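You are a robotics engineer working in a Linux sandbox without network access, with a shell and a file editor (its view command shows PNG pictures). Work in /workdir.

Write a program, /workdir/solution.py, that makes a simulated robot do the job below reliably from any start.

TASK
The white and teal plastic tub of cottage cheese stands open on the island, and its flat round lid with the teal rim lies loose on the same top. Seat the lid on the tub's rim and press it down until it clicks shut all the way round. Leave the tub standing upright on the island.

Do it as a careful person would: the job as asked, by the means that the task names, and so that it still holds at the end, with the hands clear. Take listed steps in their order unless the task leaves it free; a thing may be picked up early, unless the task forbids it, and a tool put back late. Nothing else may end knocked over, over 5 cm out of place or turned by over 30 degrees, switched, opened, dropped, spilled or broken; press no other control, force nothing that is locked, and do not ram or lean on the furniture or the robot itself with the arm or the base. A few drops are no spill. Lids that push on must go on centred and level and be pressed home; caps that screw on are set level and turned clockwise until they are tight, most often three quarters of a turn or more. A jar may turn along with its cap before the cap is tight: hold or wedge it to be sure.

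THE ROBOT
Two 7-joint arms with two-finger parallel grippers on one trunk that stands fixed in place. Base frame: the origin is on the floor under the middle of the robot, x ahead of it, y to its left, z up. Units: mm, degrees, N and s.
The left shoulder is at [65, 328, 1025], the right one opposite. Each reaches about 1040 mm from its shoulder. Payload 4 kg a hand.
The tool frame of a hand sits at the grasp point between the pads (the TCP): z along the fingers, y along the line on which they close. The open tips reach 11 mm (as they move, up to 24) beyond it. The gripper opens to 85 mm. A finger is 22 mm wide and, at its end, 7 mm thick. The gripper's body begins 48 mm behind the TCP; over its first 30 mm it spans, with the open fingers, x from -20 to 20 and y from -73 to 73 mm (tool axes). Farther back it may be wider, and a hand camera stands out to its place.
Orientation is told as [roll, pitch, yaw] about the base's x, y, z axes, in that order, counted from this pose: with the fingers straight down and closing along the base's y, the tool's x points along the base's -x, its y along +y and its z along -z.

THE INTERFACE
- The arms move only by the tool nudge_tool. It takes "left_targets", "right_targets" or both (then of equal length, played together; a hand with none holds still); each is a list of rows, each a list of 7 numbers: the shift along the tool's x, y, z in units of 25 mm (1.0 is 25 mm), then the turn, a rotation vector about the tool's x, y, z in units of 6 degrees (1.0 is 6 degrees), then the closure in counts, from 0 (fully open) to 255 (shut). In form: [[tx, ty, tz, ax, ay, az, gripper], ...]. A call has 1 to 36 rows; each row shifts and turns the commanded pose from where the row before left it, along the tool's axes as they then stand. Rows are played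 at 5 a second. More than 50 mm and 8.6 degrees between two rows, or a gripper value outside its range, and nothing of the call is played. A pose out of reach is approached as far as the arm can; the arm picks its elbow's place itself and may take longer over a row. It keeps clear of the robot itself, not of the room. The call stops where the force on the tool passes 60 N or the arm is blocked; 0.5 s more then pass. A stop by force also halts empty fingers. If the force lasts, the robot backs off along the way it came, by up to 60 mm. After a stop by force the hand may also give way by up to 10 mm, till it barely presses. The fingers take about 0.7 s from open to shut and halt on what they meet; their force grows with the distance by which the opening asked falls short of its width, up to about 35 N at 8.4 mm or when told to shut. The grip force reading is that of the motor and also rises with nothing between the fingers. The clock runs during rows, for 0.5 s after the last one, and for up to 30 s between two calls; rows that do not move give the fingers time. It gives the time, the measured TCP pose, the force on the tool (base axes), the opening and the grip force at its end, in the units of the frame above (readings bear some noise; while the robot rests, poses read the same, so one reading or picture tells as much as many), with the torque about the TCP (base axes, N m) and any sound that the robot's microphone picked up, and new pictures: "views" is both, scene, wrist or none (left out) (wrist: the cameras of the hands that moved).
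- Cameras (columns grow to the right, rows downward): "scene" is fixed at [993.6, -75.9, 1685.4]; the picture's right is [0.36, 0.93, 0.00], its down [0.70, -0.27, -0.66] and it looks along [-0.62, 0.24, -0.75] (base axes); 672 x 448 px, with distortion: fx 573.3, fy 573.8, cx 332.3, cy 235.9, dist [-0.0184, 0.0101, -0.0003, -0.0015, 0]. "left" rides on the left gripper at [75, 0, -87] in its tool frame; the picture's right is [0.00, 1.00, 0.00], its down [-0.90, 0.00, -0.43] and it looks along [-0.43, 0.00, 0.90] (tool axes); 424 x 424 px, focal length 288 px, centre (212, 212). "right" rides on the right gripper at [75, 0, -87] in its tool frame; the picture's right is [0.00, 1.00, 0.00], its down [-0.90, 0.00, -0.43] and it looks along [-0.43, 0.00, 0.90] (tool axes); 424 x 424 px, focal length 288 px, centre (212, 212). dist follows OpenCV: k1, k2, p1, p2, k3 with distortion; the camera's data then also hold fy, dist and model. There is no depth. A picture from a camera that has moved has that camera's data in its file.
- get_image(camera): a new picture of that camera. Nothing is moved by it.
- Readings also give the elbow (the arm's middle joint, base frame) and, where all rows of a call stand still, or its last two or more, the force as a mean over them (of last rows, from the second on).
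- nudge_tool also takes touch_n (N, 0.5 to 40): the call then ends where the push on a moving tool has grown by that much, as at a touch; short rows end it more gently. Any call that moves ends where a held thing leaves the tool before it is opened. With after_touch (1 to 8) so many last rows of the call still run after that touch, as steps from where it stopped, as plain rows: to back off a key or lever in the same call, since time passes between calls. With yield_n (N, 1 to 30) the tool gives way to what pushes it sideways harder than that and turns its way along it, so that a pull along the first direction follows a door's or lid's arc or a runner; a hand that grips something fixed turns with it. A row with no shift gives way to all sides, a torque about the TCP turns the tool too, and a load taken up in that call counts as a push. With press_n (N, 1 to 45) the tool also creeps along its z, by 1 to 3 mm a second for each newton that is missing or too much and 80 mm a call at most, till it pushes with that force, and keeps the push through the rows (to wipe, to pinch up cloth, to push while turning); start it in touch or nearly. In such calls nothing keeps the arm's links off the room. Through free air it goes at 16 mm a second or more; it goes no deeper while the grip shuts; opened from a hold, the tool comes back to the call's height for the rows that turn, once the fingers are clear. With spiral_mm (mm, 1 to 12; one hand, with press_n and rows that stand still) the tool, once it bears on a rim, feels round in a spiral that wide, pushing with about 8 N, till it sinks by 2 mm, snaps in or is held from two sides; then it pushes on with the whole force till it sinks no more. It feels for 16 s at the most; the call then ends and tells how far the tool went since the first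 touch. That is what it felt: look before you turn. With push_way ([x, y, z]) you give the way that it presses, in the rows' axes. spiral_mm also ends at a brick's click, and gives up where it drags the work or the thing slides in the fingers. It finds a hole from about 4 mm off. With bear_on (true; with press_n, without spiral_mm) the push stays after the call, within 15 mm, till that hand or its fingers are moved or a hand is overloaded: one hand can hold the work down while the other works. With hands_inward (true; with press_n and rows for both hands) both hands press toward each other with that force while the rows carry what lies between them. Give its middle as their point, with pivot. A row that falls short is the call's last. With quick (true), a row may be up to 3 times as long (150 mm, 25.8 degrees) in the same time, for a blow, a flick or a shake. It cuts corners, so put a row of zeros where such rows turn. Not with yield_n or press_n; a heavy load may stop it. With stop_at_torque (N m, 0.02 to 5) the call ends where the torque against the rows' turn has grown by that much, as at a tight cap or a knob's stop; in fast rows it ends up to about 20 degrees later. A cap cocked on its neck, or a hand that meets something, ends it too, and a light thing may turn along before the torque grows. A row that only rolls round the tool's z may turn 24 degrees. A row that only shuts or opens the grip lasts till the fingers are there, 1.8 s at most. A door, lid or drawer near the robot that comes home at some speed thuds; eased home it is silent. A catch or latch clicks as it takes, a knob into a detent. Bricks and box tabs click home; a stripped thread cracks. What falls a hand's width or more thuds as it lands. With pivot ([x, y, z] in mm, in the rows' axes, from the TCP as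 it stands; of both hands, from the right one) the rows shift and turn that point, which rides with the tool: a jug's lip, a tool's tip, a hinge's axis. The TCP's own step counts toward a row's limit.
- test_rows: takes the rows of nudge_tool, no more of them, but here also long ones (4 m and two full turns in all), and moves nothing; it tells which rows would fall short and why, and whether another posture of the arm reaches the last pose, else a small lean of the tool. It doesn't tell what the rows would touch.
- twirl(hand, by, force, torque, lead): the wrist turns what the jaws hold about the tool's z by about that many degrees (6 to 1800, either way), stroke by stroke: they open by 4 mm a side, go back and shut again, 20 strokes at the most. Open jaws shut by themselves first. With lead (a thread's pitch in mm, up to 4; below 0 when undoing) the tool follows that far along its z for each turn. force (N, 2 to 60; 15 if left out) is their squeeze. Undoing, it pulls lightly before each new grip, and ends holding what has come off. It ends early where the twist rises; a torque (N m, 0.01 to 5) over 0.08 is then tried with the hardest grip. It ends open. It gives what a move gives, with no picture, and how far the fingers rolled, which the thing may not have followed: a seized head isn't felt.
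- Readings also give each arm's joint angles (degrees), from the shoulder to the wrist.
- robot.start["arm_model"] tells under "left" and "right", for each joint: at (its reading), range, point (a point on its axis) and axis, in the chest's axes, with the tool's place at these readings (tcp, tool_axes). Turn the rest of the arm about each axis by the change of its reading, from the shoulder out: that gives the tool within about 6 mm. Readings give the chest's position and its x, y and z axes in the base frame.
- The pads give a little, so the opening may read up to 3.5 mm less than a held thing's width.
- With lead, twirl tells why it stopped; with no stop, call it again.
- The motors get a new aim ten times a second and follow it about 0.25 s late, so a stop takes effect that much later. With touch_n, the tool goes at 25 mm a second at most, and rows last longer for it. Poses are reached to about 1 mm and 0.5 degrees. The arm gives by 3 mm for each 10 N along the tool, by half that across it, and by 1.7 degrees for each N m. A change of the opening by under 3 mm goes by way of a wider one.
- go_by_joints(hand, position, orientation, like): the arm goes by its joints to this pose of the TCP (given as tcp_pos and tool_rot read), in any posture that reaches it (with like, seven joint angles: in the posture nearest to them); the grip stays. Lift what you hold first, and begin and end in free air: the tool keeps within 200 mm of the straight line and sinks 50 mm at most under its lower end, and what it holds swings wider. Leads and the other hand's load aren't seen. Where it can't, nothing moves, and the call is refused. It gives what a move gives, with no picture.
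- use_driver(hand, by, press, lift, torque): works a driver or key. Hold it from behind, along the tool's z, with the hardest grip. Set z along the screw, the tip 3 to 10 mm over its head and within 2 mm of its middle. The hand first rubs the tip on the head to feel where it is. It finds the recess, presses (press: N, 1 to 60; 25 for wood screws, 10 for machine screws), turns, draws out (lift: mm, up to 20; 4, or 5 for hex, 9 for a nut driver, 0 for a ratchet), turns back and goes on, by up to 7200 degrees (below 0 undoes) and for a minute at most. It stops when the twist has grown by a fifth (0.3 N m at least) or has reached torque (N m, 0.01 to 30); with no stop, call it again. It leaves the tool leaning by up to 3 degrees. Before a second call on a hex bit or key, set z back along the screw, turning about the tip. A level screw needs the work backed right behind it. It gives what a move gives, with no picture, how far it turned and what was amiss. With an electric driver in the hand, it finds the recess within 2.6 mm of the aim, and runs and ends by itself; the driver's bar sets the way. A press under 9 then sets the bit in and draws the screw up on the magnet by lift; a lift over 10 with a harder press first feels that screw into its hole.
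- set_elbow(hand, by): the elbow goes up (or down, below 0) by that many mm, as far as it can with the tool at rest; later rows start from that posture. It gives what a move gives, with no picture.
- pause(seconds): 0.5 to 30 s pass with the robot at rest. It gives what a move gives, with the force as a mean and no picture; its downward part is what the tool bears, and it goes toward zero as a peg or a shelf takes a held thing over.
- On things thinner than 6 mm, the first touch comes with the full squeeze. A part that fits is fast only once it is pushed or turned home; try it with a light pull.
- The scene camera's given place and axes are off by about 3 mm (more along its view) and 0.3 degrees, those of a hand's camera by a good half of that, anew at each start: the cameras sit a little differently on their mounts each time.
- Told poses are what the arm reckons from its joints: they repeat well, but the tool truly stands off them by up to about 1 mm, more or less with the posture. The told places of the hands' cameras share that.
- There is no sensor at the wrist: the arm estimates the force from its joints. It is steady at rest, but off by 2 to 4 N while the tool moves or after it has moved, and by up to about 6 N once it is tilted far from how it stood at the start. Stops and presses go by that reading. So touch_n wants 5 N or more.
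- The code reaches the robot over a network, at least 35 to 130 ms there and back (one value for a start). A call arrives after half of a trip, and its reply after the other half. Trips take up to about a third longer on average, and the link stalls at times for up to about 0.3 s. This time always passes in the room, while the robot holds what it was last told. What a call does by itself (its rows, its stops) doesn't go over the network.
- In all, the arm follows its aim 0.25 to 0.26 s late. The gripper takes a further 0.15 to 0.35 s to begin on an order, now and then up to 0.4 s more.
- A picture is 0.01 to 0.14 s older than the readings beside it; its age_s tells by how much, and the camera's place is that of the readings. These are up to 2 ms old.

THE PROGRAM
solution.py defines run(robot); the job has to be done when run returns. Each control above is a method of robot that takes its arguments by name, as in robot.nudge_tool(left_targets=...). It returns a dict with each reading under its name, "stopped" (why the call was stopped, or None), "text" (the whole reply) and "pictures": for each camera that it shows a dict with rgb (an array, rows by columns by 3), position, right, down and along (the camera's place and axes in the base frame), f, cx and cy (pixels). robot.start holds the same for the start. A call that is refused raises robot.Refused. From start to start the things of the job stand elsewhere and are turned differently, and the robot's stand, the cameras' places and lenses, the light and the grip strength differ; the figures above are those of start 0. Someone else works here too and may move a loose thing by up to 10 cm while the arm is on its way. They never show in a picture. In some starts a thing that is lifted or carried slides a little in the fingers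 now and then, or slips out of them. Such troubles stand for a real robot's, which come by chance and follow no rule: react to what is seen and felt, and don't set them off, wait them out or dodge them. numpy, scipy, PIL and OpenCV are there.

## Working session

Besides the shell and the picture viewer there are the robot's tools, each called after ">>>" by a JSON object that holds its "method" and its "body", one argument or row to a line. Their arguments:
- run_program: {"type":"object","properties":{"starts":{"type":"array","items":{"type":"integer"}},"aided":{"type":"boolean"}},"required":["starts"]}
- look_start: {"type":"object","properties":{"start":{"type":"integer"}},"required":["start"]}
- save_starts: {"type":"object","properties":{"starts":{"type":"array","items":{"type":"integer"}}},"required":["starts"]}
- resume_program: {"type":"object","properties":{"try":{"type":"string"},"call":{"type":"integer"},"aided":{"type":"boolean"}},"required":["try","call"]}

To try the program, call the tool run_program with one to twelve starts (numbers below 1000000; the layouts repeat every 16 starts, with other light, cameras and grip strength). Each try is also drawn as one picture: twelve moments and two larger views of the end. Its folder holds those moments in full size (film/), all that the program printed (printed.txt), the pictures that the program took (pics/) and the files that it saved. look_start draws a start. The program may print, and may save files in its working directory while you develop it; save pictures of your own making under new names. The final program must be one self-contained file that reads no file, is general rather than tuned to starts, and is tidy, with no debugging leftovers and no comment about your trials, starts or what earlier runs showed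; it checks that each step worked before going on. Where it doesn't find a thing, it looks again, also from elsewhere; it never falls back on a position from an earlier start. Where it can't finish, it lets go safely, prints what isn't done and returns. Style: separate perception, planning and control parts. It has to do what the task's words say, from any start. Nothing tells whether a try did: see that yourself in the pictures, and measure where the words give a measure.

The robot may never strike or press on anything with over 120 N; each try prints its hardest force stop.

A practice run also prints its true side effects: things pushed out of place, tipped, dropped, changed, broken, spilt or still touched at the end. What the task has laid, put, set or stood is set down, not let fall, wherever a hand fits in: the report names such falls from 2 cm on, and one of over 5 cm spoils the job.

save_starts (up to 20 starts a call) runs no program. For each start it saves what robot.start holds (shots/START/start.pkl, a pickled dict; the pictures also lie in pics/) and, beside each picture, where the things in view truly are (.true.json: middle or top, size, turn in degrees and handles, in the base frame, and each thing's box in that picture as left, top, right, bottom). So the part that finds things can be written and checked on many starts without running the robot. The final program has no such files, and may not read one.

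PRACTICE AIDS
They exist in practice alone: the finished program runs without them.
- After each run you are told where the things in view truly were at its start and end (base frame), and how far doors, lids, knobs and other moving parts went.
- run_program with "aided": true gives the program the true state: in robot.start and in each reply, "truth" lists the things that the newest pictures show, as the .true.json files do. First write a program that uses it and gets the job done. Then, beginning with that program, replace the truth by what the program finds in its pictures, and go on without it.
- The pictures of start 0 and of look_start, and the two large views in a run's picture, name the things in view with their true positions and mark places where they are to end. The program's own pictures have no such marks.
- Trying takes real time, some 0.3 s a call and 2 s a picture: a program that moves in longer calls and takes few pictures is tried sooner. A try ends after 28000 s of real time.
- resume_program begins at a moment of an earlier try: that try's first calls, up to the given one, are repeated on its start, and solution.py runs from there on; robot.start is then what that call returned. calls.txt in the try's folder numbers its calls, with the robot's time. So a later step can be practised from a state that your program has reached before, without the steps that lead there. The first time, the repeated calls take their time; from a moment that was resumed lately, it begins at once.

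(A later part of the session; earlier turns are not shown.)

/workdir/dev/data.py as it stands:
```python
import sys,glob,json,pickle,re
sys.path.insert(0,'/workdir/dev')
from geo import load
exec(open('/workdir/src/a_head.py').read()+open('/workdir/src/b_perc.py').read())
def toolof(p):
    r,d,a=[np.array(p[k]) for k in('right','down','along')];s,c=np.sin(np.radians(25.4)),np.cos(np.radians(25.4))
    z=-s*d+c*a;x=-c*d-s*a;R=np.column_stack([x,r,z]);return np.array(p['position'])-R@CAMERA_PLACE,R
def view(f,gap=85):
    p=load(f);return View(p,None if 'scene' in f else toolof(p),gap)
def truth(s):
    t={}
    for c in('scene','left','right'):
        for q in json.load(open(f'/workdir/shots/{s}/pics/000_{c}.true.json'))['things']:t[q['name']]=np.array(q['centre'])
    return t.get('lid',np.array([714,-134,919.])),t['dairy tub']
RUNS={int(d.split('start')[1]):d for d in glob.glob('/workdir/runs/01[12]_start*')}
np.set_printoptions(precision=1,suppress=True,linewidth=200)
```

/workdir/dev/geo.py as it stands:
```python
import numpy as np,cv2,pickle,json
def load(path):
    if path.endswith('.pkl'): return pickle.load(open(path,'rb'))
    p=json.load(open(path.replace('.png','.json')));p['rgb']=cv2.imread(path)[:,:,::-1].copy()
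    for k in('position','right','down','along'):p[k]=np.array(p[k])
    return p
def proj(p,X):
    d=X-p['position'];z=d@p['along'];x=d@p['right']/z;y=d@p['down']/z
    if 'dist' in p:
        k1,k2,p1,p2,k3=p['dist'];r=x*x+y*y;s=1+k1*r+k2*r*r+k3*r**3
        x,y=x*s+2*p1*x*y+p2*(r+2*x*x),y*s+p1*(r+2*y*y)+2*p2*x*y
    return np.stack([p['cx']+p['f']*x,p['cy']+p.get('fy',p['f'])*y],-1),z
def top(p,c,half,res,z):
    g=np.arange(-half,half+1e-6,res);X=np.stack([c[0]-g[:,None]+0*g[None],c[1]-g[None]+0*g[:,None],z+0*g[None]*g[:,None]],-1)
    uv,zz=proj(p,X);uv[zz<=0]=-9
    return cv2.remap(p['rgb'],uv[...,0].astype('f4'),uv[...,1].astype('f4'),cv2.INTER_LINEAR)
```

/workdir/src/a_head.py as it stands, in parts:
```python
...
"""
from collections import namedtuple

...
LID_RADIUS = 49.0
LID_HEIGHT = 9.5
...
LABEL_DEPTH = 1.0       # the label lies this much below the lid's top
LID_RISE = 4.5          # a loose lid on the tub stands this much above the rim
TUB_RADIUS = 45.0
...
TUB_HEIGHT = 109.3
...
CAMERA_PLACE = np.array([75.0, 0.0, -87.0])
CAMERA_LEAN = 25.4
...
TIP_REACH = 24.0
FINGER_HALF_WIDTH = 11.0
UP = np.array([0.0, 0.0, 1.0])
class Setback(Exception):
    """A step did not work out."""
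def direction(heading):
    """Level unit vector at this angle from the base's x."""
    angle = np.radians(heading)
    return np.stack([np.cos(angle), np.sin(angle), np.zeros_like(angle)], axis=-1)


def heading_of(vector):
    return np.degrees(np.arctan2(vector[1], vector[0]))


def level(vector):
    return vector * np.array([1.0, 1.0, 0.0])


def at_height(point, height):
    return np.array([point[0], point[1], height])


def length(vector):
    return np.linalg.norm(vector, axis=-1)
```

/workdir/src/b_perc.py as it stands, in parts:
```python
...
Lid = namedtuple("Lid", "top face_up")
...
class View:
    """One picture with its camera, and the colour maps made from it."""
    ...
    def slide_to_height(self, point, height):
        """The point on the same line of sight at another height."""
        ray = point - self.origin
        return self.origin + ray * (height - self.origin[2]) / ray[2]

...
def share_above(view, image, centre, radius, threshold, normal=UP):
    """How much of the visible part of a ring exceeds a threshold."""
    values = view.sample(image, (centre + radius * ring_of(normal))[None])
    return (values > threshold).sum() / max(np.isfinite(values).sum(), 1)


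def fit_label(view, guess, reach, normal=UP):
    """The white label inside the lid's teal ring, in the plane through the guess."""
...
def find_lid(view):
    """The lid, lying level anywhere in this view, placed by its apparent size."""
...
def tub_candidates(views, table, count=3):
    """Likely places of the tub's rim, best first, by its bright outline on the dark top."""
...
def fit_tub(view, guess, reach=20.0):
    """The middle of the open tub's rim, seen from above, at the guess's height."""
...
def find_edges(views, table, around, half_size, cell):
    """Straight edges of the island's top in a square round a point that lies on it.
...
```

```bash
cd /workdir; cat > src/c_plan.py <<'E'
# ----------------------------------------------------------------------------
# Planning
# ----------------------------------------------------------------------------

OVERHANG = 33.0         # how far the lid is drawn out over the island's edge
PINCH_DEPTH = 15.0      # how far the fingertips reach in over the lid
PINCH_STANDOFF = 40.0   # the pinch begins this far back
SWING_HEIGHT = 240.0    # above the island, for moves by the joints
CARRY_HEIGHT = TUB_HEIGHT + 55.0
HOOK_PITCH = 9.5        # the hand points down by this much as it hooks the lid on
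HOOK_LEAD = 4.0         # the lid goes this far past the middle, to clear the far rim
HOOK_DEPTH = 3.0        # its far skirt goes this far below the rim
LID_SAG = 1.5           # the pinched lid droops by this angle

Pose = namedtuple("Pose", "position axes")
Pinch = namedtuple("Pinch", "cost edge spot axes")


def axes_from(z_axis, y_hint):
    y_axis = y_hint - z_axis * (y_hint @ z_axis)
    y_axis = y_axis / length(y_axis)
    return np.column_stack([np.cross(y_axis, z_axis), y_axis, z_axis])


def overhead_axes(heading, lean):
    """Fingers down, leaning toward the heading, with the camera on the far side."""
    ahead, lean = direction(heading), np.radians(lean)
    return axes_from(ahead * np.sin(lean) - UP * np.cos(lean), np.cross(ahead, UP))


def sideways_axes(heading, pitch, y_up):
    """Fingers along the heading, one above the other."""
    pitch = np.radians(pitch)
    return axes_from(direction(heading) * np.cos(pitch) - UP * np.sin(pitch), UP * y_up)


def fingertip_offset(axes):
    """From the TCP to the middle of the lowest edge of the shut, leaning fingertips."""
    return axes @ np.array([-FINGER_HALF_WIDTH * np.sign(axes[2, 0]), 0.0, TIP_REACH])


def by_size(limit, step):
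    """0, +step, -step, ... up to the limit."""
    return sorted(np.arange(-limit, limit + step / 2, step), key=lambda v: abs(v - 0.01))


class ArmModel:
    """An arm's geometry, for postures with the elbow on top."""

    def __init__(self, model, chest):
        self.angles = np.array(model["at"])
        self.limits = np.array(model["range"])
        self.points = np.array(model["point"]) + chest
        self.joint_axes = np.array(model["axis"])
        self.tool = Pose(np.array(model["tcp"]) + chest, np.array(model["tool_axes"]).T)
        self.shoulder = self.points[1]
        self.upper_arm, self.forearm, self.hand = length(
            np.diff([self.points[1], self.points[3], self.points[5], self.tool.position], axis=0))

    def heading_to(self, point):
        return heading_of(point - self.shoulder)

    def reaches(self, pose):
        """Quick test, with margins, of stretch, wrist bend and room by the trunk."""
        wrist = pose.position - self.hand * pose.axes[:, 2]
        span = wrist - self.shoulder
        stretch = length(span)
        if not 285 < stretch < self.upper_arm + self.forearm - 22:
            return False
        if length(level(wrist)) < 190 or length(level(span)) < 150:
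            return False
        along, _, upward = axes_from(span / stretch, UP).T[[2, 0, 1]]
        near = (self.upper_arm ** 2 - self.forearm ** 2 + stretch ** 2) / (2 * stretch)
        elbow = self.shoulder + near * along + np.sqrt(self.upper_arm ** 2 - near ** 2) * upward
        return (wrist - elbow) @ pose.axes[:, 2] > self.forearm * np.cos(np.radians(110))

    def forward(self, angles):
        """The tool's pose, and the joints' points and axes."""
        turns = Rotation.from_rotvec(self.joint_axes * (angles - self.angles)[:, None],
                                     degrees=True).as_matrix()
        rotation, shift, points, axes = np.eye(3), np.zeros(3), [], []
        for turn, point, axis in zip(turns, self.points, self.joint_axes):
            points.append(rotation @ point + shift)
            axes.append(rotation @ axis)
            shift = shift + rotation @ (point - turn @ point)
            rotation = rotation @ turn
        tool = Pose(rotation @ self.tool.position + shift, rotation @ self.tool.axes)
        return tool, np.array(points), np.array(axes)

    def posture(self, pose):
        """Joint angles with the elbow on top and the wrist bent the plain way, or None."""
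        bend = 1 if pose.axes[2, 2] < -0.3 else -1
        for roll in (-80, 80):
            angles = np.array([0, 20, 0, 80, 0, 60 * bend, roll], float)
            for _ in range(80):
                tool, points, axes = self.forward(angles)
                error = np.r_[(pose.position - tool.position) / 300,
                              Rotation.from_matrix(pose.axes @ tool.axes.T).as_rotvec()]
                if np.abs(error).max() < 1e-3:
                    break
                jacobian = np.vstack([np.cross(axes, tool.position - points).T / 300, axes.T])
                jacobian[:, 2] = 0
                step = np.degrees(jacobian.T @ np.linalg.solve(
                    jacobian @ jacobian.T + 1e-3 * np.eye(6), error))
                angles += step * min(1.0, 20 / np.abs(step).max())
            else:
                continue
            if angles[5] * bend < 0:
                angles[4:] = angles[4] + 180, -angles[5], angles[6] + 180
            angles = (angles + 180) % 360 - 180
            if np.all((angles > self.limits[:, 0] + 2) & (angles < self.limits[:, 1] - 2)):
                return angles
        return None


def plan_look(model, target, distance):
    """A pose whose camera looks at the target from as nearly above as the arm allows."""
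    lean = np.radians(CAMERA_LEAN)
    sight = np.array([-np.sin(lean), 0.0, np.cos(lean)])
    for slant in (*range(0, 48, 3), -5, -10, -15, -20):
        axes = overhead_axes(model.heading_to(target), CAMERA_LEAN + slant)
        pose = Pose(target - axes @ (sight * distance + CAMERA_PLACE), axes)
        if model.reaches(pose):
            return pose
    raise Setback("no pose to look from is in reach")


def plan_parking(model, height):
    """A pose out to the arm's own side, clear of the other arm's work."""
    side = np.sign(model.shoulder[1])
    return Pose(at_height(model.shoulder + [400, 130 * side, 0], height),
                overhead_axes(10 * side, 35))


def clears_tub(pose, rim):
    """Whether the shut gripper and its camera stay off the tub."""
    hull = np.array([[x * half_x + shift, y * half_y, z] for shift, half_x, half_y, z in
                     ((0, 12, 20, 0), (0, 20, 45, -40), (0, 25, 55, -65), (0, 40, 45, -90),
                      (0, 45, 45, -150), (75, 18, 45, -85))
                     for x in (-1, 0, 1) for y in (-1, 0, 1)])
    offsets = pose.position + hull @ pose.axes.T - rim
    return not np.any((length(level(offsets)) < TUB_RADIUS + 12) & (offsets[:, 2] < 8))


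def plan_fingertip(model, points, rim=None):
    """Axes with which the shut fingertips get to all these points, as upright as may be."""
    for lean in range(15, 70, 5):
        for turn in by_size(60, 20):
            axes = overhead_axes(model.heading_to(points[0]) + turn, lean)
            poses = [Pose(point - fingertip_offset(axes), axes) for point in points]
            if all(model.reaches(pose) and (rim is None or clears_tub(pose, rim))
                   for pose in poses):
                return axes
    raise Setback("the fingertips cannot get at the lid")


def pinch_pose(middle, axes, back=0.0, lift=0.0):
    """The pose that pinches a lid with this middle, or one behind and above it."""
    reach = LID_RADIUS - PINCH_DEPTH + TIP_REACH + back
    return Pose(middle - reach * axes[:, 2] + lift * UP, axes)


def spot_at_edge(edge, near):
    """Where the middle of a lid lies that overhangs the edge, next to a point."""
    return near + edge.inward * (edge.offset + LID_RADIUS - OVERHANG - near @ edge.inward)


def way_is_free(start, end, rim):
    """Whether a sliding lid passes the tub, or at least leaves it straight away."""
    way, to_tub = level(end - start), level(rim - start)
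    nearest = np.clip(to_tub @ way / max(way @ way, 1.0), 0, 1)
    return nearest < 0.01 or length(to_tub - nearest * way) > LID_RADIUS + TUB_RADIUS + 20


def plan_pinch(model, edges, middle, rim):
    """The nearest place on an edge where this arm can pinch the lid, or None."""
    options = []
    for edge in edges:
        along = np.cross(UP, edge.inward)
        for shift in by_size(400, 20):
            spot = spot_at_edge(edge, middle + shift * along)
            if (edge.first + 50 < spot @ along < edge.last - 50 and way_is_free(middle, spot, rim)
                    and all(spot @ other.inward - other.offset > 80
                            for other in edges if other is not edge)):
                options += [(length(spot - middle) + 2 * abs(turn), edge, spot, turn)
                            for turn in by_size(15, 7.5)]
    for cost, edge, spot, turn in sorted(options, key=lambda option: option[0]):
        choices = []
        for y_up in (1, -1):
            axes = sideways_axes(heading_of(edge.inward) + turn, 0, y_up)
            poses = [pinch_pose(spot, axes, back, lift) for back in (PINCH_STANDOFF, 0)
                     for lift in (SWING_HEIGHT, CARRY_HEIGHT / 2, 0)]
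            if all(model.reaches(pose) and clears_tub(pose, rim) for pose in poses):
                angles = model.posture(poses[0])
                if angles is not None:
                    choices.append((abs(angles[6]), Pinch(cost, edge, spot, axes)))
        if choices:
            return min(choices, key=lambda choice: choice[0])[1]
    return None


def hooked_label(rim, axes):
    """Where the label's middle is when the held lid hooks over the far rim, and its normal."""
    ahead = direction(heading_of(axes[:, 2]))
    tilt = np.radians(HOOK_PITCH + LID_SAG)
    normal = UP * np.cos(tilt) + ahead * np.sin(tilt)
    far_skirt = rim + ahead * (TUB_RADIUS * np.cos(tilt) + HOOK_LEAD - 1.0) - HOOK_DEPTH * UP
    return (far_skirt - TUB_RADIUS * np.cross(np.cross(UP, ahead), normal)
            + (LID_HEIGHT - LABEL_DEPTH) * normal), normal


def label_in_pinch(y_up):
    """Where the label's middle should be in the tool's axes."""
    reach = LID_RADIUS - PINCH_DEPTH + TIP_REACH
    height = LID_HEIGHT / 2 - LABEL_DEPTH - (LID_RADIUS - 5) * np.sin(np.radians(LID_SAG))
    return np.array([0.0, height * y_up, reach])


def plan_hook(model, rim, y_up):
    """The pose that hooks the lid on, with room to arrive and to slide out."""
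    side = -np.sign(model.shoulder[1])
    for turn in sorted(range(-40, 75, 5), key=lambda turn: abs(turn - 1)):
        axes = sideways_axes(model.heading_to(rim) + turn * side, HOOK_PITCH, y_up)
        position = hooked_label(rim, axes)[0] - axes @ label_in_pinch(y_up)
        if all(model.reaches(Pose(position - back * axes[:, 2] + lift * UP, axes))
               for back, lift in ((0, 0), (0, 40), (80, 0))):
            return Pose(position, axes)
    raise Setback("the tub is out of the carrying hand's reach")


E
cat > src/d_ctrl.py <<'E'
# ----------------------------------------------------------------------------
# Control
# ----------------------------------------------------------------------------

OPEN, AJAR, LOOSE, SHUT = 0, 160, 211, 255
FINGERS_DOWN = np.diag([-1.0, 1.0, -1.0])
DRAG_FORCE = 13.0
LONGEST_STROKE = 130.0


class Link:
    """Calls the robot, and keeps its newest readings and the sounds it heard."""

    def __init__(self, robot):
        self.robot = robot
        self.readings = dict(robot.start)
        self.sounds = []

    def call(self, control, **arguments):
        try:
            reply = getattr(self.robot, control)(**arguments)
        except self.robot.Refused as refusal:
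            raise Setback(f"{control} was refused: {refusal}") from refusal
        self.readings.update(reply)
        if reply.get("heard"):
            self.sounds.append(str(reply["heard"]))
        return reply

    def picture(self, camera):
        return self.call("get_image", camera=camera)["pictures"][camera]

    def heard_click(self):
        return any("snap" in sound or "click" in sound for sound in self.sounds)


class Arm:
    """Moves one arm to poses. Rows count from the commanded pose, kept here as aim."""

    def __init__(self, link, side):
        self.link, self.side = link, side
        start = link.robot.start
        self.model = ArmModel(start["arm_model"][side], np.array(start["chest position"]))
        self.aim = self.pose
        self.closure = OPEN

    def _reading(self, name):
        return np.array(self.link.readings[f"{self.side}_{name}"], float)

    @property
    def pose(self):
        turn = Rotation.from_euler("xyz", self._reading("tool_rot"), degrees=True)
        return Pose(self._reading("tcp_pos"), turn.as_matrix() @ FINGERS_DOWN)

    @property
    def gap(self):
        return float(self._reading("finger_gap"))

    @property
    def upward_force(self):
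        return self._reading("wrist_force")[2]

    @property
    def holds_lid(self):
        return self.closure == SHUT and abs(self.gap - LID_HEIGHT) < 4.5

    def view(self):
        return View(self.link.picture(self.side), self.pose, self.gap)

    def _rows(self, goal, step):
        shift = goal.position - self.aim.position
        turn = Rotation.from_matrix(self.aim.axes.T @ goal.axes).as_rotvec(degrees=True)
        count = int(np.ceil(max(length(shift) / step, length(turn) / 6, 1)))
        stages = Rotation.from_rotvec(np.outer(np.arange(count) / count, turn), degrees=True)
        return [[*map(float, (self.aim.axes @ stage).T @ shift / count / 25),
                 *map(float, turn / count / 6), self.closure] for stage in stages.as_matrix()]

    def _still(self, count):
        return [[0.0] * 6 + [self.closure]] * count

    def _play(self, rows, goal, **options):
        """Play rows that lead to the goal. Gives why they ended early, or None."""
        for first in range(0, len(rows), 36):
            reply = self.link.call("nudge_tool", **{f"{self.side}_targets": rows[first:first + 36]},
                                   **options)
            trouble = reply["stopped"] or next(
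                (f"{name}: {reply[name]}" for name in reply if "out of reach" in name), None)
            if trouble:
                self.aim = self.pose
                return trouble
        self.aim = goal
        return None

    def try_move(self, position, axes=None, step=35.0):
        """Go in a straight line, step mm to a row. Gives what hindered it, or None."""
        goal = Pose(position, self.aim.axes if axes is None else axes)
        return self._play(self._rows(goal, step), goal)

    def move(self, position, axes=None, step=35.0):
        trouble = self.try_move(position, axes, step)
        if trouble:
            raise Setback(f"the {self.side} hand did not get there ({trouble})")

    def move_by(self, shift, step=35.0):
        self.move(self.aim.position + shift, step=step)

    def move_exactly(self, position, step):
        """Move, then take out what the readings show to be left."""
        self.move_by(position - self.pose.position, step)
        for _ in range(3):
            error = position - self.pose.position
            if length(error) < 0.7 or length(error) > 3.5:
                break
            self.move_by(0.8 * error)

    def swing(self, goal):
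        """Go by the joints into the posture with the elbow on top."""
        angles = self.model.posture(goal)
        if angles is None:
            raise Setback(f"the {self.side} arm has no posture for its next pose")
        told = Rotation.from_matrix(goal.axes @ FINGERS_DOWN).as_euler("xyz", degrees=True)
        reply = self.link.call("go_by_joints", hand=self.side, position=goal.position.tolist(),
                               orientation=told.tolist(), like=angles.tolist())
        self.aim = self.pose
        if reply["stopped"] or length(self.aim.position - goal.position) > 10:
            raise Setback(f"the {self.side} arm did not swing round ({reply['stopped']})")

    def grip(self, closure):
        if closure != self.closure:
            self.closure = closure
            self._play(self._still(6), self.aim)

    def touch_down(self, depth):
        """Lower the hand until it touches, by depth at the most."""
        goal = Pose(self.aim.position - depth * UP, self.aim.axes)
        trouble = self._play(self._rows(goal, 2.0), goal, touch_n=6)
        return bool(trouble) and "force" in trouble

    def bear_down(self, force, shift=np.zeros(3)):
        """Push straight down with a force, and keep it through a level shift."""
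        options = {"press_n": force, "push_way": (self.aim.axes.T @ -UP).tolist()}
        goal = Pose(self.aim.position + shift, self.aim.axes)
        rows = self._rows(goal, 6.0) if shift.any() else self._still(8)
        return self._play(rows, goal, **options)

    def lift_off(self, force, clearance):
        """Rise straight up from a push, whose aim lies below the hand, until clear."""
        height = self.pose.position[2] + clearance
        rise = clearance + 1.1 * force
        for _ in range(4):
            self.try_move(self.aim.position + rise * UP, step=10.0)
            rise = height - self.pose.position[2]
            if rise < clearance / 3:
                self.aim = Pose(at_height(self.aim.position, self.pose.position[2]), self.aim.axes)
                return
        raise Setback(f"the {self.side} hand did not lift off")


class Job:
    """The steps of the job, each checked before the next."""

    def __init__(self, robot):
        self.link = Link(robot)
        self.arms = [Arm(self.link, side) for side in ("right", "left")]
        pictures = robot.start["pictures"]
        self.hand_views = [View(pictures[arm.side], arm.pose, arm.gap) for arm in self.arms]
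        self.start_height = min(arm.pose.position[2] for arm in self.arms)
        self.overhead = {arm: False for arm in self.arms}
        self.table = None
        self.table_felt = False
        self.rim = None
        self.picked_at = None

    # Getting about.

    def other(self, arm):
        return self.arms[arm is self.arms[0]]

    def nearer(self, point):
        return min(self.arms, key=lambda arm: length(point - arm.model.shoulder))

    @property
    def safe_height(self):
        return self.start_height if self.table is None else self.table + SWING_HEIGHT

    def rise(self, arm, height):
        """Go up, drawing in toward the shoulder where the arm is at its length."""
        position, axes = arm.aim
        if position[2] < height - 25:
            inward = -direction(arm.model.heading_to(position))
            goals = [Pose(at_height(position, height) + back * inward, axes)
                     for back in range(0, 200, 20)]
            arm.try_move(*next((goal for goal in goals if arm.model.reaches(goal)), goals[0]))

    def go_overhead(self, arm, goal):
        """Bring a hand to a fingers-down pose in the air above the things."""
        if self.overhead[arm]:
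            if self.table is not None and length(level(goal.position - arm.aim.position)) > 100:
                self.rise(arm, self.table + CARRY_HEIGHT)
            if arm.try_move(*goal) is None:
                return
        self.rise(arm, self.safe_height)
        if goal.position[2] >= self.safe_height:
            arm.swing(goal)
        else:
            arm.swing(plan_parking(arm.model, self.safe_height + 60))
            arm.move(*goal)
        self.overhead[arm] = True

    def park(self, arm):
        goal = plan_parking(arm.model, self.safe_height + 60)
        if length(goal.position - arm.aim.position) > 40:
            self.go_overhead(arm, goal)

    def look(self, arm, target, distance):
        self.go_overhead(arm, plan_look(arm.model, target, distance))
        arm.grip(OPEN)
        return arm.view()

    def scene_view(self):
        return View(self.link.picture("scene"))

    def search_views(self, arms):
        """Views of the space before the robot, from one place after another."""
        for arm in arms:
            if len(arms) > 1:
                self.park(self.other(arm))
            for turn, reach in ((30, 650), (0, 750), (55, 800), (60, 500), (-20, 550)):
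                way = direction(-turn * np.sign(arm.model.shoulder[1]))
                target = at_height(arm.model.shoulder + reach * way, self.safe_height - SWING_HEIGHT)
                try:
                    yield self.look(arm, target, 450)
                except Setback:
                    continue

    # Finding things.

    def lid_in(self, view):
        """The lid in a view, if it is at the height of the island or of the tub's rim."""
        lid = find_lid(view)
        if lid is None or self.table is None:
            return lid
        top = min((self.table + LID_HEIGHT, self.table + TUB_HEIGHT + LID_RISE),
                  key=lambda height: abs(height - lid.top[2]))
        if abs(top - lid.top[2]) > 15 + 0.1 * (view.origin[2] - top):
            return None
        return Lid(view.slide_to_height(lid.top, top), lid.face_up)

    def locate_lid(self):
        """Find the lid and confirm it from above. Gives it and the hand that looked."""
        for view in chain(self.hand_views[:], [self.scene_view()], self.search_views(self.arms)):
            lid = self.lid_in(view)
            if lid is None or not 150 < length(level(lid.top)) < 1150:
                continue
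            arm = self.nearer(lid.top)
            self.park(self.other(arm))
            for distance in (460, 260):
                if lid is not None:
                    self.hand_views.append(self.look(arm, lid.top, distance))
                    lid = self.lid_in(self.hand_views[-1])
            if lid is not None:
                if self.table is None:
                    self.table = lid.top[2] - LID_HEIGHT
                return lid, arm
        raise Setback("the lid is nowhere to be seen")

    def spot_tub(self, views):
        """Where the tub seems to be, best guess first."""
        return tub_candidates([self.scene_view(), *views], self.table)

    def locate_tub(self, arm):
        """Find the tub's rim from above. The hand stays there to watch."""
        def guesses():
            if self.rim is not None:
                yield at_height(self.rim, self.table + TUB_HEIGHT)
            yield from self.spot_tub([hand.view() for hand in self.arms])
            for view in self.search_views([arm]):
                yield from self.spot_tub([view])[:2]

        for guess in guesses():
            for distance in (250, 280, 230):
                try:
                    view = self.look(arm, guess, distance)
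                except Setback:
                    break
                rim = self.tub_in(view, guess)
                if rim is not None and length(rim - guess) < 30:
                    self.rim = rim
                    return
                if rim is None and distance > 250:
                    break
                guess = guess if rim is None else rim
        raise Setback("the tub is nowhere to be seen")

    def tub_in(self, view, guess):
        rim = fit_tub(view, guess)
        if rim is None:
            fits = (fit_tub(view, place) for place in tub_candidates([view], self.table))
            rim = next((fit for fit in fits if fit is not None), None)
        return rim

    # The steps.

    def choose_pinch(self, lid, looker):
        """Pick the hand, and the place on the island's edge, for the pinch."""
        middle = at_height(lid.top, self.table + LID_HEIGHT / 2)
        for view in chain([None], self.search_views(self.arms)):
            if view is not None:
                self.hand_views.append(view)
            tubs = self.spot_tub(self.hand_views)
            if not tubs:
                continue
            self.rim = tubs[0]
            edges = find_edges(self.hand_views, self.table, middle, 480, 4.0)
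            plans = [(plan_pinch(arm.model, edges, middle, self.rim), arm) for arm in self.arms]
            plans = [plan for plan in plans if plan[0] is not None]
            if plans:
                return min(plans, key=lambda plan: plan[0].cost)
        raise Setback("found no edge where a hand can pinch the lid")

    def drag(self, arm, lid, shift, inward):
        """Slide the lid under the shut fingertips. Does nothing if it has been moved."""
        start = lid.top + 10 * inward
        axes = plan_fingertip(arm.model, [start, start + shift, start + 40 * UP], self.rim)
        arm.grip(SHUT)
        tip = fingertip_offset(axes)
        arm.move(start - tip + 75 * UP, axes)
        arm.move(start - tip + 25 * UP, step=20.0)
        seen = self.lid_in(arm.view())
        if seen is not None and length(seen.top - lid.top) > 15:
            return
        if not arm.touch_down(50.0):
            raise Setback("the fingertips did not meet the lid")
        arm.bear_down(DRAG_FORCE)
        felt = (arm.pose.position + fingertip_offset(arm.pose.axes))[2] - LID_HEIGHT
        trouble = arm.bear_down(DRAG_FORCE, shift)
        arm.lift_off(DRAG_FORCE, 30.0)
        if trouble:
            raise Setback(f"the lid did not slide ({trouble})")
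        return felt

    def slide_to_edge(self, arm, lid, pinch):
        """Draw the lid out over the edge, stroke by stroke. Gives its middle."""
        edge, spot = pinch.edge, pinch.spot
        expected, felt = lid.top, None
        for _ in range(10):
            view = self.look(arm, expected, 260)
            lid = self.lid_in(view)
            if lid is None or length(lid.top - expected) > 45:
                raise Setback("the lid is no longer where it was")
            if felt is not None and lid.face_up and not self.table_felt:
                self.table, self.table_felt = felt, True
                lid = self.lid_in(view) or lid
            shift = level(spot - lid.top)
            if length(shift) > LONGEST_STROKE:
                shift *= min(LONGEST_STROKE, length(shift) - 70) / length(shift)
            else:
                edge = self.confirm_edge(view, edge, spot)
                spot = spot_at_edge(edge, spot)
                shift = level(spot - lid.top)
                short = -shift @ edge.inward
                if (self.table_felt or felt) and -4 < short < 6 and length(shift) < 25:
                    return at_height(lid.top, self.table + LID_HEIGHT / 2), lid.face_up
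            felt = self.drag(arm, lid, shift, edge.inward)
            expected = lid.top + (0 if felt is None else shift)
        raise Setback("the lid would not come to the edge")

    def confirm_edge(self, view, edge, spot):
        """The planned edge as a close view shows it."""
        for seen in find_edges([view], self.table, spot + 40 * edge.inward, 190, 1.5):
            if (seen.inward @ edge.inward > 0.99
                    and length(spot_at_edge(seen, spot) - spot_at_edge(edge, spot)) < 25):
                return seen
        raise Setback("the island's edge is not where it seemed to be")

    def pick_up(self, arm, middle, face_up, axes):
        """Pinch the overhanging lid and lift it, once the other hand sees the tub."""
        self.rise(arm, self.safe_height)
        self.overhead[arm] = False
        arm.swing(pinch_pose(middle, axes, PINCH_STANDOFF, SWING_HEIGHT))
        arm.grip(AJAR)
        arm.move(*pinch_pose(middle, axes, PINCH_STANDOFF, 90))
        self.locate_tub(self.other(arm))
        y_up = np.sign(axes[2, 1]) * (1 if face_up else -1)
        plan_hook(arm.model, self.rim, y_up)

        rings = (share_above(arm.view(), None, middle, 0, 0),) if False else None
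        view = arm.view()
        if share_above(view, view.teal, middle + UP * LID_HEIGHT / 2, LID_RADIUS - 7, 0.15) < 0.5:
            raise Setback("the lid is no longer at the edge")
        arm.move(*pinch_pose(middle, axes, PINCH_STANDOFF), step=20.0)
        arm.move(*pinch_pose(middle, axes), step=8.0)
        arm.grip(SHUT)
        self.picked_at = arm.aim
        if not arm.holds_lid:
            raise Setback("the pinch missed the lid")
        arm.move_by(15 * UP + 5 * axes[:, 2], step=6.0)
        arm.move_by(55 * UP + 35 * axes[:, 2], step=15.0)
        arm.move(at_height(arm.aim.position, self.table + CARRY_HEIGHT), step=25.0)
        self.check_held(arm)
        if not face_up:
            self.turn_over(arm)

    def check_held(self, arm):
        if not arm.holds_lid:
            raise Setback("the lid has slipped out of the fingers")

    def turn_over(self, arm):
        raise Setback("todo")

    def bring_to_tub(self, arm):
        """Carry the lid up to the tub, and make sure that the tub is still there."""
        helper = self.other(arm)
        for _ in range(3):
            hook = plan_hook(arm.model, self.rim, np.sign(arm.aim.axes[2, 1]))
            back = level(arm.aim.position - hook.position)
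            beside = hook.position + back * min(1.0, 115 / max(length(back), 1.0))
            arm.move(at_height(beside, self.table + CARRY_HEIGHT), hook.axes, step=25.0)
            self.check_held(arm)
            rim = fit_tub(helper.view(), self.rim)
            if rim is not None:
                self.rim = rim
                return
            arm.move(at_height(self.picked_at.position, self.table + CARRY_HEIGHT), step=25.0)
            self.locate_tub(helper)
        raise Setback("the tub does not stay in place")

    def label_error(self, arm, lift):
        """From the held lid's label to where it belongs, lift above the hooked place."""
        goal, normal = hooked_label(self.rim, arm.aim.axes)
        position, axes = arm.pose
        guess = position + axes @ label_in_pinch(np.sign(axes[2, 1]))
        view = self.other(arm).view()
        label = fit_label(view, guess, 11.0, normal)
        if label is None:
            seen = find_lid(view)
            label = seen and fit_label(view, view.slide_to_height(seen.top, guess[2]), 6.0, normal)
        if label is None:
            raise Setback("the held lid cannot be seen")
        return goal + lift * UP - label.centre

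    def hook_on(self, arm):
        """Set the lid's far skirt over the rim, loosen the fingers and slide them out."""
        hook = plan_hook(arm.model, self.rim, np.sign(arm.aim.axes[2, 1]))
        arm.move(hook.position + 25 * UP, hook.axes, step=15.0)
        self.check_held(arm)
        arm.move_by(self.label_error(arm, 9.0), step=5.0)
        for _ in range(4):
            error = self.label_error(arm, 9.0)
            if length(level(error)) < 1.0:
                break
            arm.move_exactly(arm.pose.position + error, step=3.0)
        else:
            error = self.label_error(arm, 9.0)
        if length(error) > 3.0:
            raise Setback("the lid would not line up with the tub")
        arm.move_exactly(arm.pose.position + error - 9.0 * UP, step=2.0)
        self.check_held(arm)
        arm.grip(LOOSE)
        self.picked_at = None
        out = -arm.aim.axes[:, 2]
        arm.move_by((PINCH_DEPTH + 15) * out, step=2.0)
        arm.move_by(45 * out, step=15.0)
        self.rise(arm, self.table + CARRY_HEIGHT)

    def press_shut(self, arm, top):
        """Press the middle of the seated lid until it clicks."""
        axes = plan_fingertip(arm.model, [top, top + 50 * UP])
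        arm.grip(SHUT)
        arm.move(top - fingertip_offset(axes) + 40 * UP, axes, step=20.0)
        arm.move_by(-25 * UP, step=10.0)
        if not arm.touch_down(24.0):
            raise Setback("the fingertips did not meet the lid on the tub")
        for force in (25.0, 40.0):
            arm.bear_down(force)
            if self.link.heard_click():
                break
        arm.lift_off(force, 30.0)

    def attempt(self):
        lid, arm = self.locate_lid()
        pinch, arm = self.choose_pinch(lid, arm)
        helper = self.other(arm)
        self.park(helper)
        middle, face_up = self.slide_to_edge(arm, lid, pinch)
        self.pick_up(arm, middle, face_up, pinch.axes)
        self.bring_to_tub(arm)
        self.hook_on(arm)
        lid = self.lid_in(helper.view())
        print("seated", lid and (lid.top - self.rim).round(1))
        self.press_shut(helper, lid.top)
        print(self.link.sounds)
        self.look(helper, lid.top, 250)


def run(robot):
    Job(robot).attempt()
E
sed -i 's/^from collections import namedtuple/from collections import namedtuple\nfrom itertools import chain/' src/a_head.py
sed -i '/rings = (share_above/d' src/d_ctrl.py
cat > dev/dbg.py <<'E'


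# ---- dev only ----
np.set_printoptions(precision=1, suppress=True, linewidth=200)
def _truth(job):
    t={q['name']:q for q in job.link.readings.get('truth',[]) if q['name'] in('lid','dairy tub')}
    return ' '.join(f"{k[-3:]}{[int(v) for v in q['centre']]}t{q['tilt']}" for k,q in t.items())
def _wrap(name):
    f=getattr(Job,name)
    def g(self,*a,**k):
        try: r=f(self,*a,**k)
        except Setback as e:
            print('!!',name,e);raise
        o=r
        if name=='choose_pinch': o=(r[1].side,round(r[0].cost),r[0].spot,round(heading_of(r[0].axes[:,2])),r[0].axes[2,1])
        if name=='locate_lid': o=(r[0].top,r[0].face_up,r[1].side)
        if name in('locate_tub','bring_to_tub'): o=self.rim
        if name=='hook_on': o=self.arms[0]._reading('joint angles').round()
        print(f"{self.link.readings['t']:.0f}",name,o,_truth(self));return r
    setattr(Job,name,g)
for _n in _TRACE: _wrap(_n)
E
cat > dev/mk.sh <<'E'
#!/bin/bash
# mk.sh [trace names] [extra file]
cd /workdir; cat src/a_head.py src/b_perc.py src/c_plan.py src/d_ctrl.py > solution.py
if [ -n "$1" ]; then echo "_TRACE='$1'.split()" >> solution.py; cat dev/dbg.py >> solution.py; fi
if [ -n "$2" ]; then cat $2 >> solution.py; fi
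python3 -m py_compile solution.py
E
chmod +x dev/mk.sh; dev/mk.sh "locate_lid choose_pinch drag slide_to_edge locate_tub pick_up bring_to_tub label_error hook_on press_shut"
cat > dev/t3.py <<'E'
from data import *
exec(open('/workdir/src/c_plan.py').read())
import time
for s in sorted(RUNS):
    lid,tub=truth(s);fs=sorted(glob.glob(RUNS[s]+'/pics/*.png'));R=[f for f in fs if 'right' in f];L=[f for f in fs if 'left' in f]
    st=pickle.load(open(f'/workdir/shots/{s}/start.pkl','rb'))
    E=find_edges([view(R[0]),view(L[0]),view(R[1]),view(R[2])],914,lid,450,4.0);rim=at_height(tub,1023.3)
    M={h:ArmModel(st['arm_model'][h],np.array(st['chest position'])) for h in('right','left')}
    o=''
    for h,m in M.items():
        t=time.time();p=plan_pinch(m,E,lid,rim)
        if p:
            o+=f" {h} cost{p.cost:.0f} {p.spot[:2]} h{heading_of(p.axes[:,2]):.0f} y{p.axes[2,1]:.0f} q{m.posture(pinch_pose(p.spot,p.axes,40,240)).round()}"
            k=plan_hook(m,rim,p.axes[2,1]);o+=f" hook{heading_of(k.axes[:,2]):.0f} {time.time()-t:.1f}s"
    print(s,o)
print(hooked_label(np.zeros(3),sideways_axes(0.,9.5,1)))
E
python3 dev/t3.py
```

```text
0  right cost78 [ 623.9 -140. ] h45 y1 q[-20.  18.   0. 130.  68. -77.  61.] hook42 0.0s left cost97 [ 595.5 -111.8] h30 y1 q[  74.   60.    0.   43.  -93. -104.  -14.] hook-27 0.0s
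1  right cost67 [ 632.  -146.3] h45 y1 q[-21.  19.   0. 129.  69. -77.  60.] hook54 0.0s left cost100 [ 617.8 -132.2] h30 y1 q[  73.   66.    0.   30.  -91. -103.   -6.] hook-50 0.0s
2  right cost78 [ 624.3 -138.4] h45 y1 q[-20.  18.   0. 131.  68. -77.  61.] hook71 0.0s left cost97 [ 596.  -110.1] h30 y1 q[  74.   60.    0.   44.  -93. -104.  -14.] hook-61 0.0s
3  right cost70 [ 629.3 -148.7] h45 y1 q[-21.  18.   0. 129.  69. -77.  60.] hook64 0.0s left cost111 [ 601.  -120.4] h30 y1 q[  74.   62.    0.   39.  -93. -104.  -12.] hook-60 0.0s
4  right cost65 [ 633.6 -215. ] h45 y1 q[-32.  22.   0. 123.  79. -82.  55.] hook38 0.0s left cost166 [ 548.2 -130.6] h30 y1 q[  78.   62.    0.   39.  -94. -108.  -12.] hook-9 0.0s
5  right cost66 [ 667.8 -181. ] h45 y1 q[-24.  23.   0. 120.  73. -78.  55.] hook39 0.0s left cost134 [ 610.8 -124.9] h30 y1 q[  73.   65.    0.   34.  -92. -103.   -9.] hook-45 0.0s
6  right cost66 [ 632.7 -216.4] h45 y1 q[-32.  21.   0. 124.  79. -82.  56.] hook62 0.0s left cost150 [ 561.9 -145.7] h30 y1 q[  78.   66.    0.   31.  -92. -107.   -8.] hook-61 0.0s
7  right cost67 [ 666.3 -181.7] h45 y1 q[-24.  23.   0. 121.  73. -78.  56.] hook42 0.0s left cost135 [ 609.8 -125.1] h30 y1 q[  73.   64.    0.   36.  -92. -103.  -10.] hook-21 0.0s
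8  right cost134 [345.1 150. ] h-7 y-1 q[ 102.   43.    0.   81. -101. -106.  -36.] hook33 0.0s left cost225 [ 345.2 -150. ] h8 y1 q[ 102.   43.    0.   81. -101. -106.  -36.] hook-32 0.0s
9  right cost70 [ 629.4 -148.9] h45 y1 q[-21.  18.   0. 129.  70. -77.  60.] hook24 0.0s left cost111 [ 601.  -120.7] h30 y1 q[  74.   62.    0.   39.  -93. -104.  -12.] hook-26 0.0s
10  right cost65 [ 633.9 -146.3] h46 y1 q[-21.  19.   0. 127.  71. -78.  59.] hook62 0.0s left cost107 [ 604.9 -118.6] h31 y1 q[  73.   64.    0.   35.  -92. -104.   -9.] hook-36 0.0s
11  right cost71 [ 609.2 -196.4] h45 y1 q[-31.  19.   0. 129.  78. -82.  58.] hook55 0.0s left cost121 [ 552.5 -140. ] h30 y1 q[  78.   64.    0.   35.  -93. -108.  -10.] hook-53 0.0s
13  right cost69 [ 610.9 -195.1] h45 y1 q[-31.  19.   0. 128.  78. -82.  58.] hook36 0.0s left cost119 [ 553.9 -139. ] h30 y1 q[  78.   64.    0.   34.  -93. -108.   -9.] hook-39 0.0s
14  right cost78 [ 624.3 -139.6] h45 y1 q[-20.  18.   0. 130.  68. -77.  60.] hook39 0.0s left cost97 [ 595.9 -111.4] h30 y1 q[  74.   60.    0.   43.  -93. -104.  -14.] hook-6 0.0s
(array([ 4.6,  0. , 13.9]), array([0.2, 0. , 1. ]))
```

```bash
cd /workdir; ls src dev; python3 - <<'E'
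p='src/c_plan.py';s=open(p).read()
s=s.replace("if length(level(wrist)) < 190 or length(level(span)) < 150:","if span[0] < 90 or length(level(span)) < 150:")
s=s.replace("""                    choices.append((abs(angles[6]), Pinch(cost, edge, spot, axes)))""","""                    strain = 3 * max(abs(angles[5]) - 85, 0)
                    choices.append((abs(angles[6]), Pinch(cost + strain, edge, spot, axes)))""")
open(p,'w').write(s)
E
python3 dev/t3.py | grep -E "^(8|0|4) "; dev/mk.sh "locate_lid choose_pinch drag slide_to_edge locate_tub pick_up bring_to_tub label_error hook_on press_shut"
```

```text
dev:
data.py
dbg.py
e1.py
e10.py
e2.py
e3.py
e4.py
e5.py
e6.py
e7.py
e8.py
e9.py
geo.py
lib.py
m0.png
m1.png
m2.png
m3.png
mk.sh
mont.py
show.py
t1.py
t2.py
t3.py
v.png

src:
a_head.py
b_perc.py
c_plan.py
d_ctrl.py
0  right cost78 [ 623.9 -140. ] h45 y1 q[-20.  18.   0. 130.  68. -77.  61.] hook42 0.0s left cost154 [ 595.5 -111.8] h30 y1 q[  74.   60.    0.   43.  -93. -104.  -14.] hook-27 0.0s
4  right cost65 [ 633.6 -215. ] h45 y1 q[-32.  22.   0. 123.  79. -82.  55.] hook38 0.0s left cost236 [ 548.2 -130.6] h30 y1 q[  78.   62.    0.   39.  -94. -108.  -12.] hook-9 0.0s
8  right cost397 [ 472.6 -235.6] h76 y1 q[ -44.   31.    0.  106.  112. -110.   50.] hook33 0.0s
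```

>>> {"method": "run_program", "body": {
  "starts": [0,8],
  "aided": true
}}

```text
start 0: the program ran to its end; ended at 123 s after 71 calls; force stops 0; side effects: none; picture: runs/014_start0/film.png
truly, at the start (base frame, mm): dairy tub middle [709.0, 247.0, 969.0], turned 84.0 degrees; lid middle [643.0, -64.0, 919.0], turned -45.0 degrees
truly, at the end (base frame, mm): dairy tub middle [709.0, 247.0, 969.0], turned 84.0 degrees; lid middle [711.0, 250.0, 1026.0], turned -50.0 degrees
truly, parts that move: island cupboard right door turns from 0 (shut) to 95 (open) degrees: 0 at the start, 0 to 0 on the way, 0 at the end
17 locate_lid (array([645.9, -65.1, 925.8]), True, 'right') tub[709, 247, 969]t0 lid[643, -64, 919]t0
17 choose_pinch ('right', 79, array([ 626. , -141.8,  921. ]), 45, np.float64(1.0)) tub[709, 247, 969]t0 lid[643, -64, 919]t0
35 drag 914.0409101799767 tub[709, 247, 969]t0 lid[631, -126, 919]t0
54 drag 913.970911906951 tub[709, 247, 969]t0 lid[628, -132, 919]t0
58 slide_to_edge (array([ 630.9, -133.9,  918.8]), True) tub[709, 247, 969]t0 lid[628, -132, 919]t0
74 locate_tub [ 708.1  250.5 1023.3] tub[709, 247, 969]t0 lid[628, -132, 919]t0
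84 pick_up None tub[709, 247, 969]t0 lid[656, -104, 1078]t1
87 bring_to_tub [ 708.1  250.6 1023.3] tub[709, 247, 969]t0 lid[693, 142, 1068]t10
89 label_error [  2.1  -5.2 -15.7] tub[709, 247, 969]t0 lid[709, 256, 1058]t11
90 label_error [-0.4  0.9 -1.3] tub[709, 247, 969]t0 lid[711, 249, 1043]t11
92 label_error [-0.5 -0.2  0.2] tub[709, 247, 969]t0 lid[712, 251, 1042]t11
103 hook_on [ 36.  37.  -7. 107.  -0. -44.  95.] tub[709, 247, 969]t0 lid[710, 250, 1026]t4
seated [2.1 1.9 4.5]
119 press_shut None tub[709, 247, 969]t0 lid[711, 250, 1026]t4
[]

start 8: the program crashed; ended at 89 s after 43 calls; force stops 0; side effects: none; picture: runs/014_start8/film.png
truly, at the start (base frame, mm): dairy tub middle [701.0, -67.0, 969.0], turned 176.0 degrees; lid middle [410.0, 50.0, 919.0], turned -90.0 degrees
truly, at the end (base frame, mm): dairy tub middle [701.0, -67.0, 969.0], turned 176.0 degrees; lid middle [497.0, -220.0, 919.0], turned -96.0 degrees
17 locate_lid (array([408.7,  48.9, 923.4]), True, 'left') tub[701, -67, 969]t0 lid[410, 50, 919]t0
17 choose_pinch ('right', 405, array([ 495.5, -238.6,  918.7]), 76, np.float64(1.0)) tub[701, -67, 969]t0 lid[410, 50, 919]t0
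44 drag 913.4631425557943 tub[701, -67, 969]t0 lid[444, -53, 919]t0
65 drag 913.4481594413268 tub[701, -67, 969]t0 lid[478, -151, 919]t0
85 drag 913.5707706729347 tub[701, -67, 969]t0 lid[497, -220, 919]t0
!! slide_to_edge the island's edge is not where it seemed to be
Traceback (most recent call last):
  File "solution.py", line 1053, in run
    Job(robot).attempt()
    ~~~~~~~~~~~~~~~~~~^^
  File "solution.py", line 1041, in attempt
    middle, face_up = self.slide_to_edge(arm, lid, pinch)
                      ~~~~~~~~~~~~~~~~~~^^^^^^^^^^^^^^^^^
  File "solution.py", line 1065, in g
    try: r=f(self,*a,**k)
           ~^^^^^^^^^^^^^
  File "solution.py", line 915, in slide_to_edge
    edge = self.confirm_edge(view, edge, spot)
  File "solution.py", line 931, in confirm_edge
    raise Setback("the island's edge is not where it seemed to be")
<run_path>.Setback: the island's edge is not where it seemed to be
```

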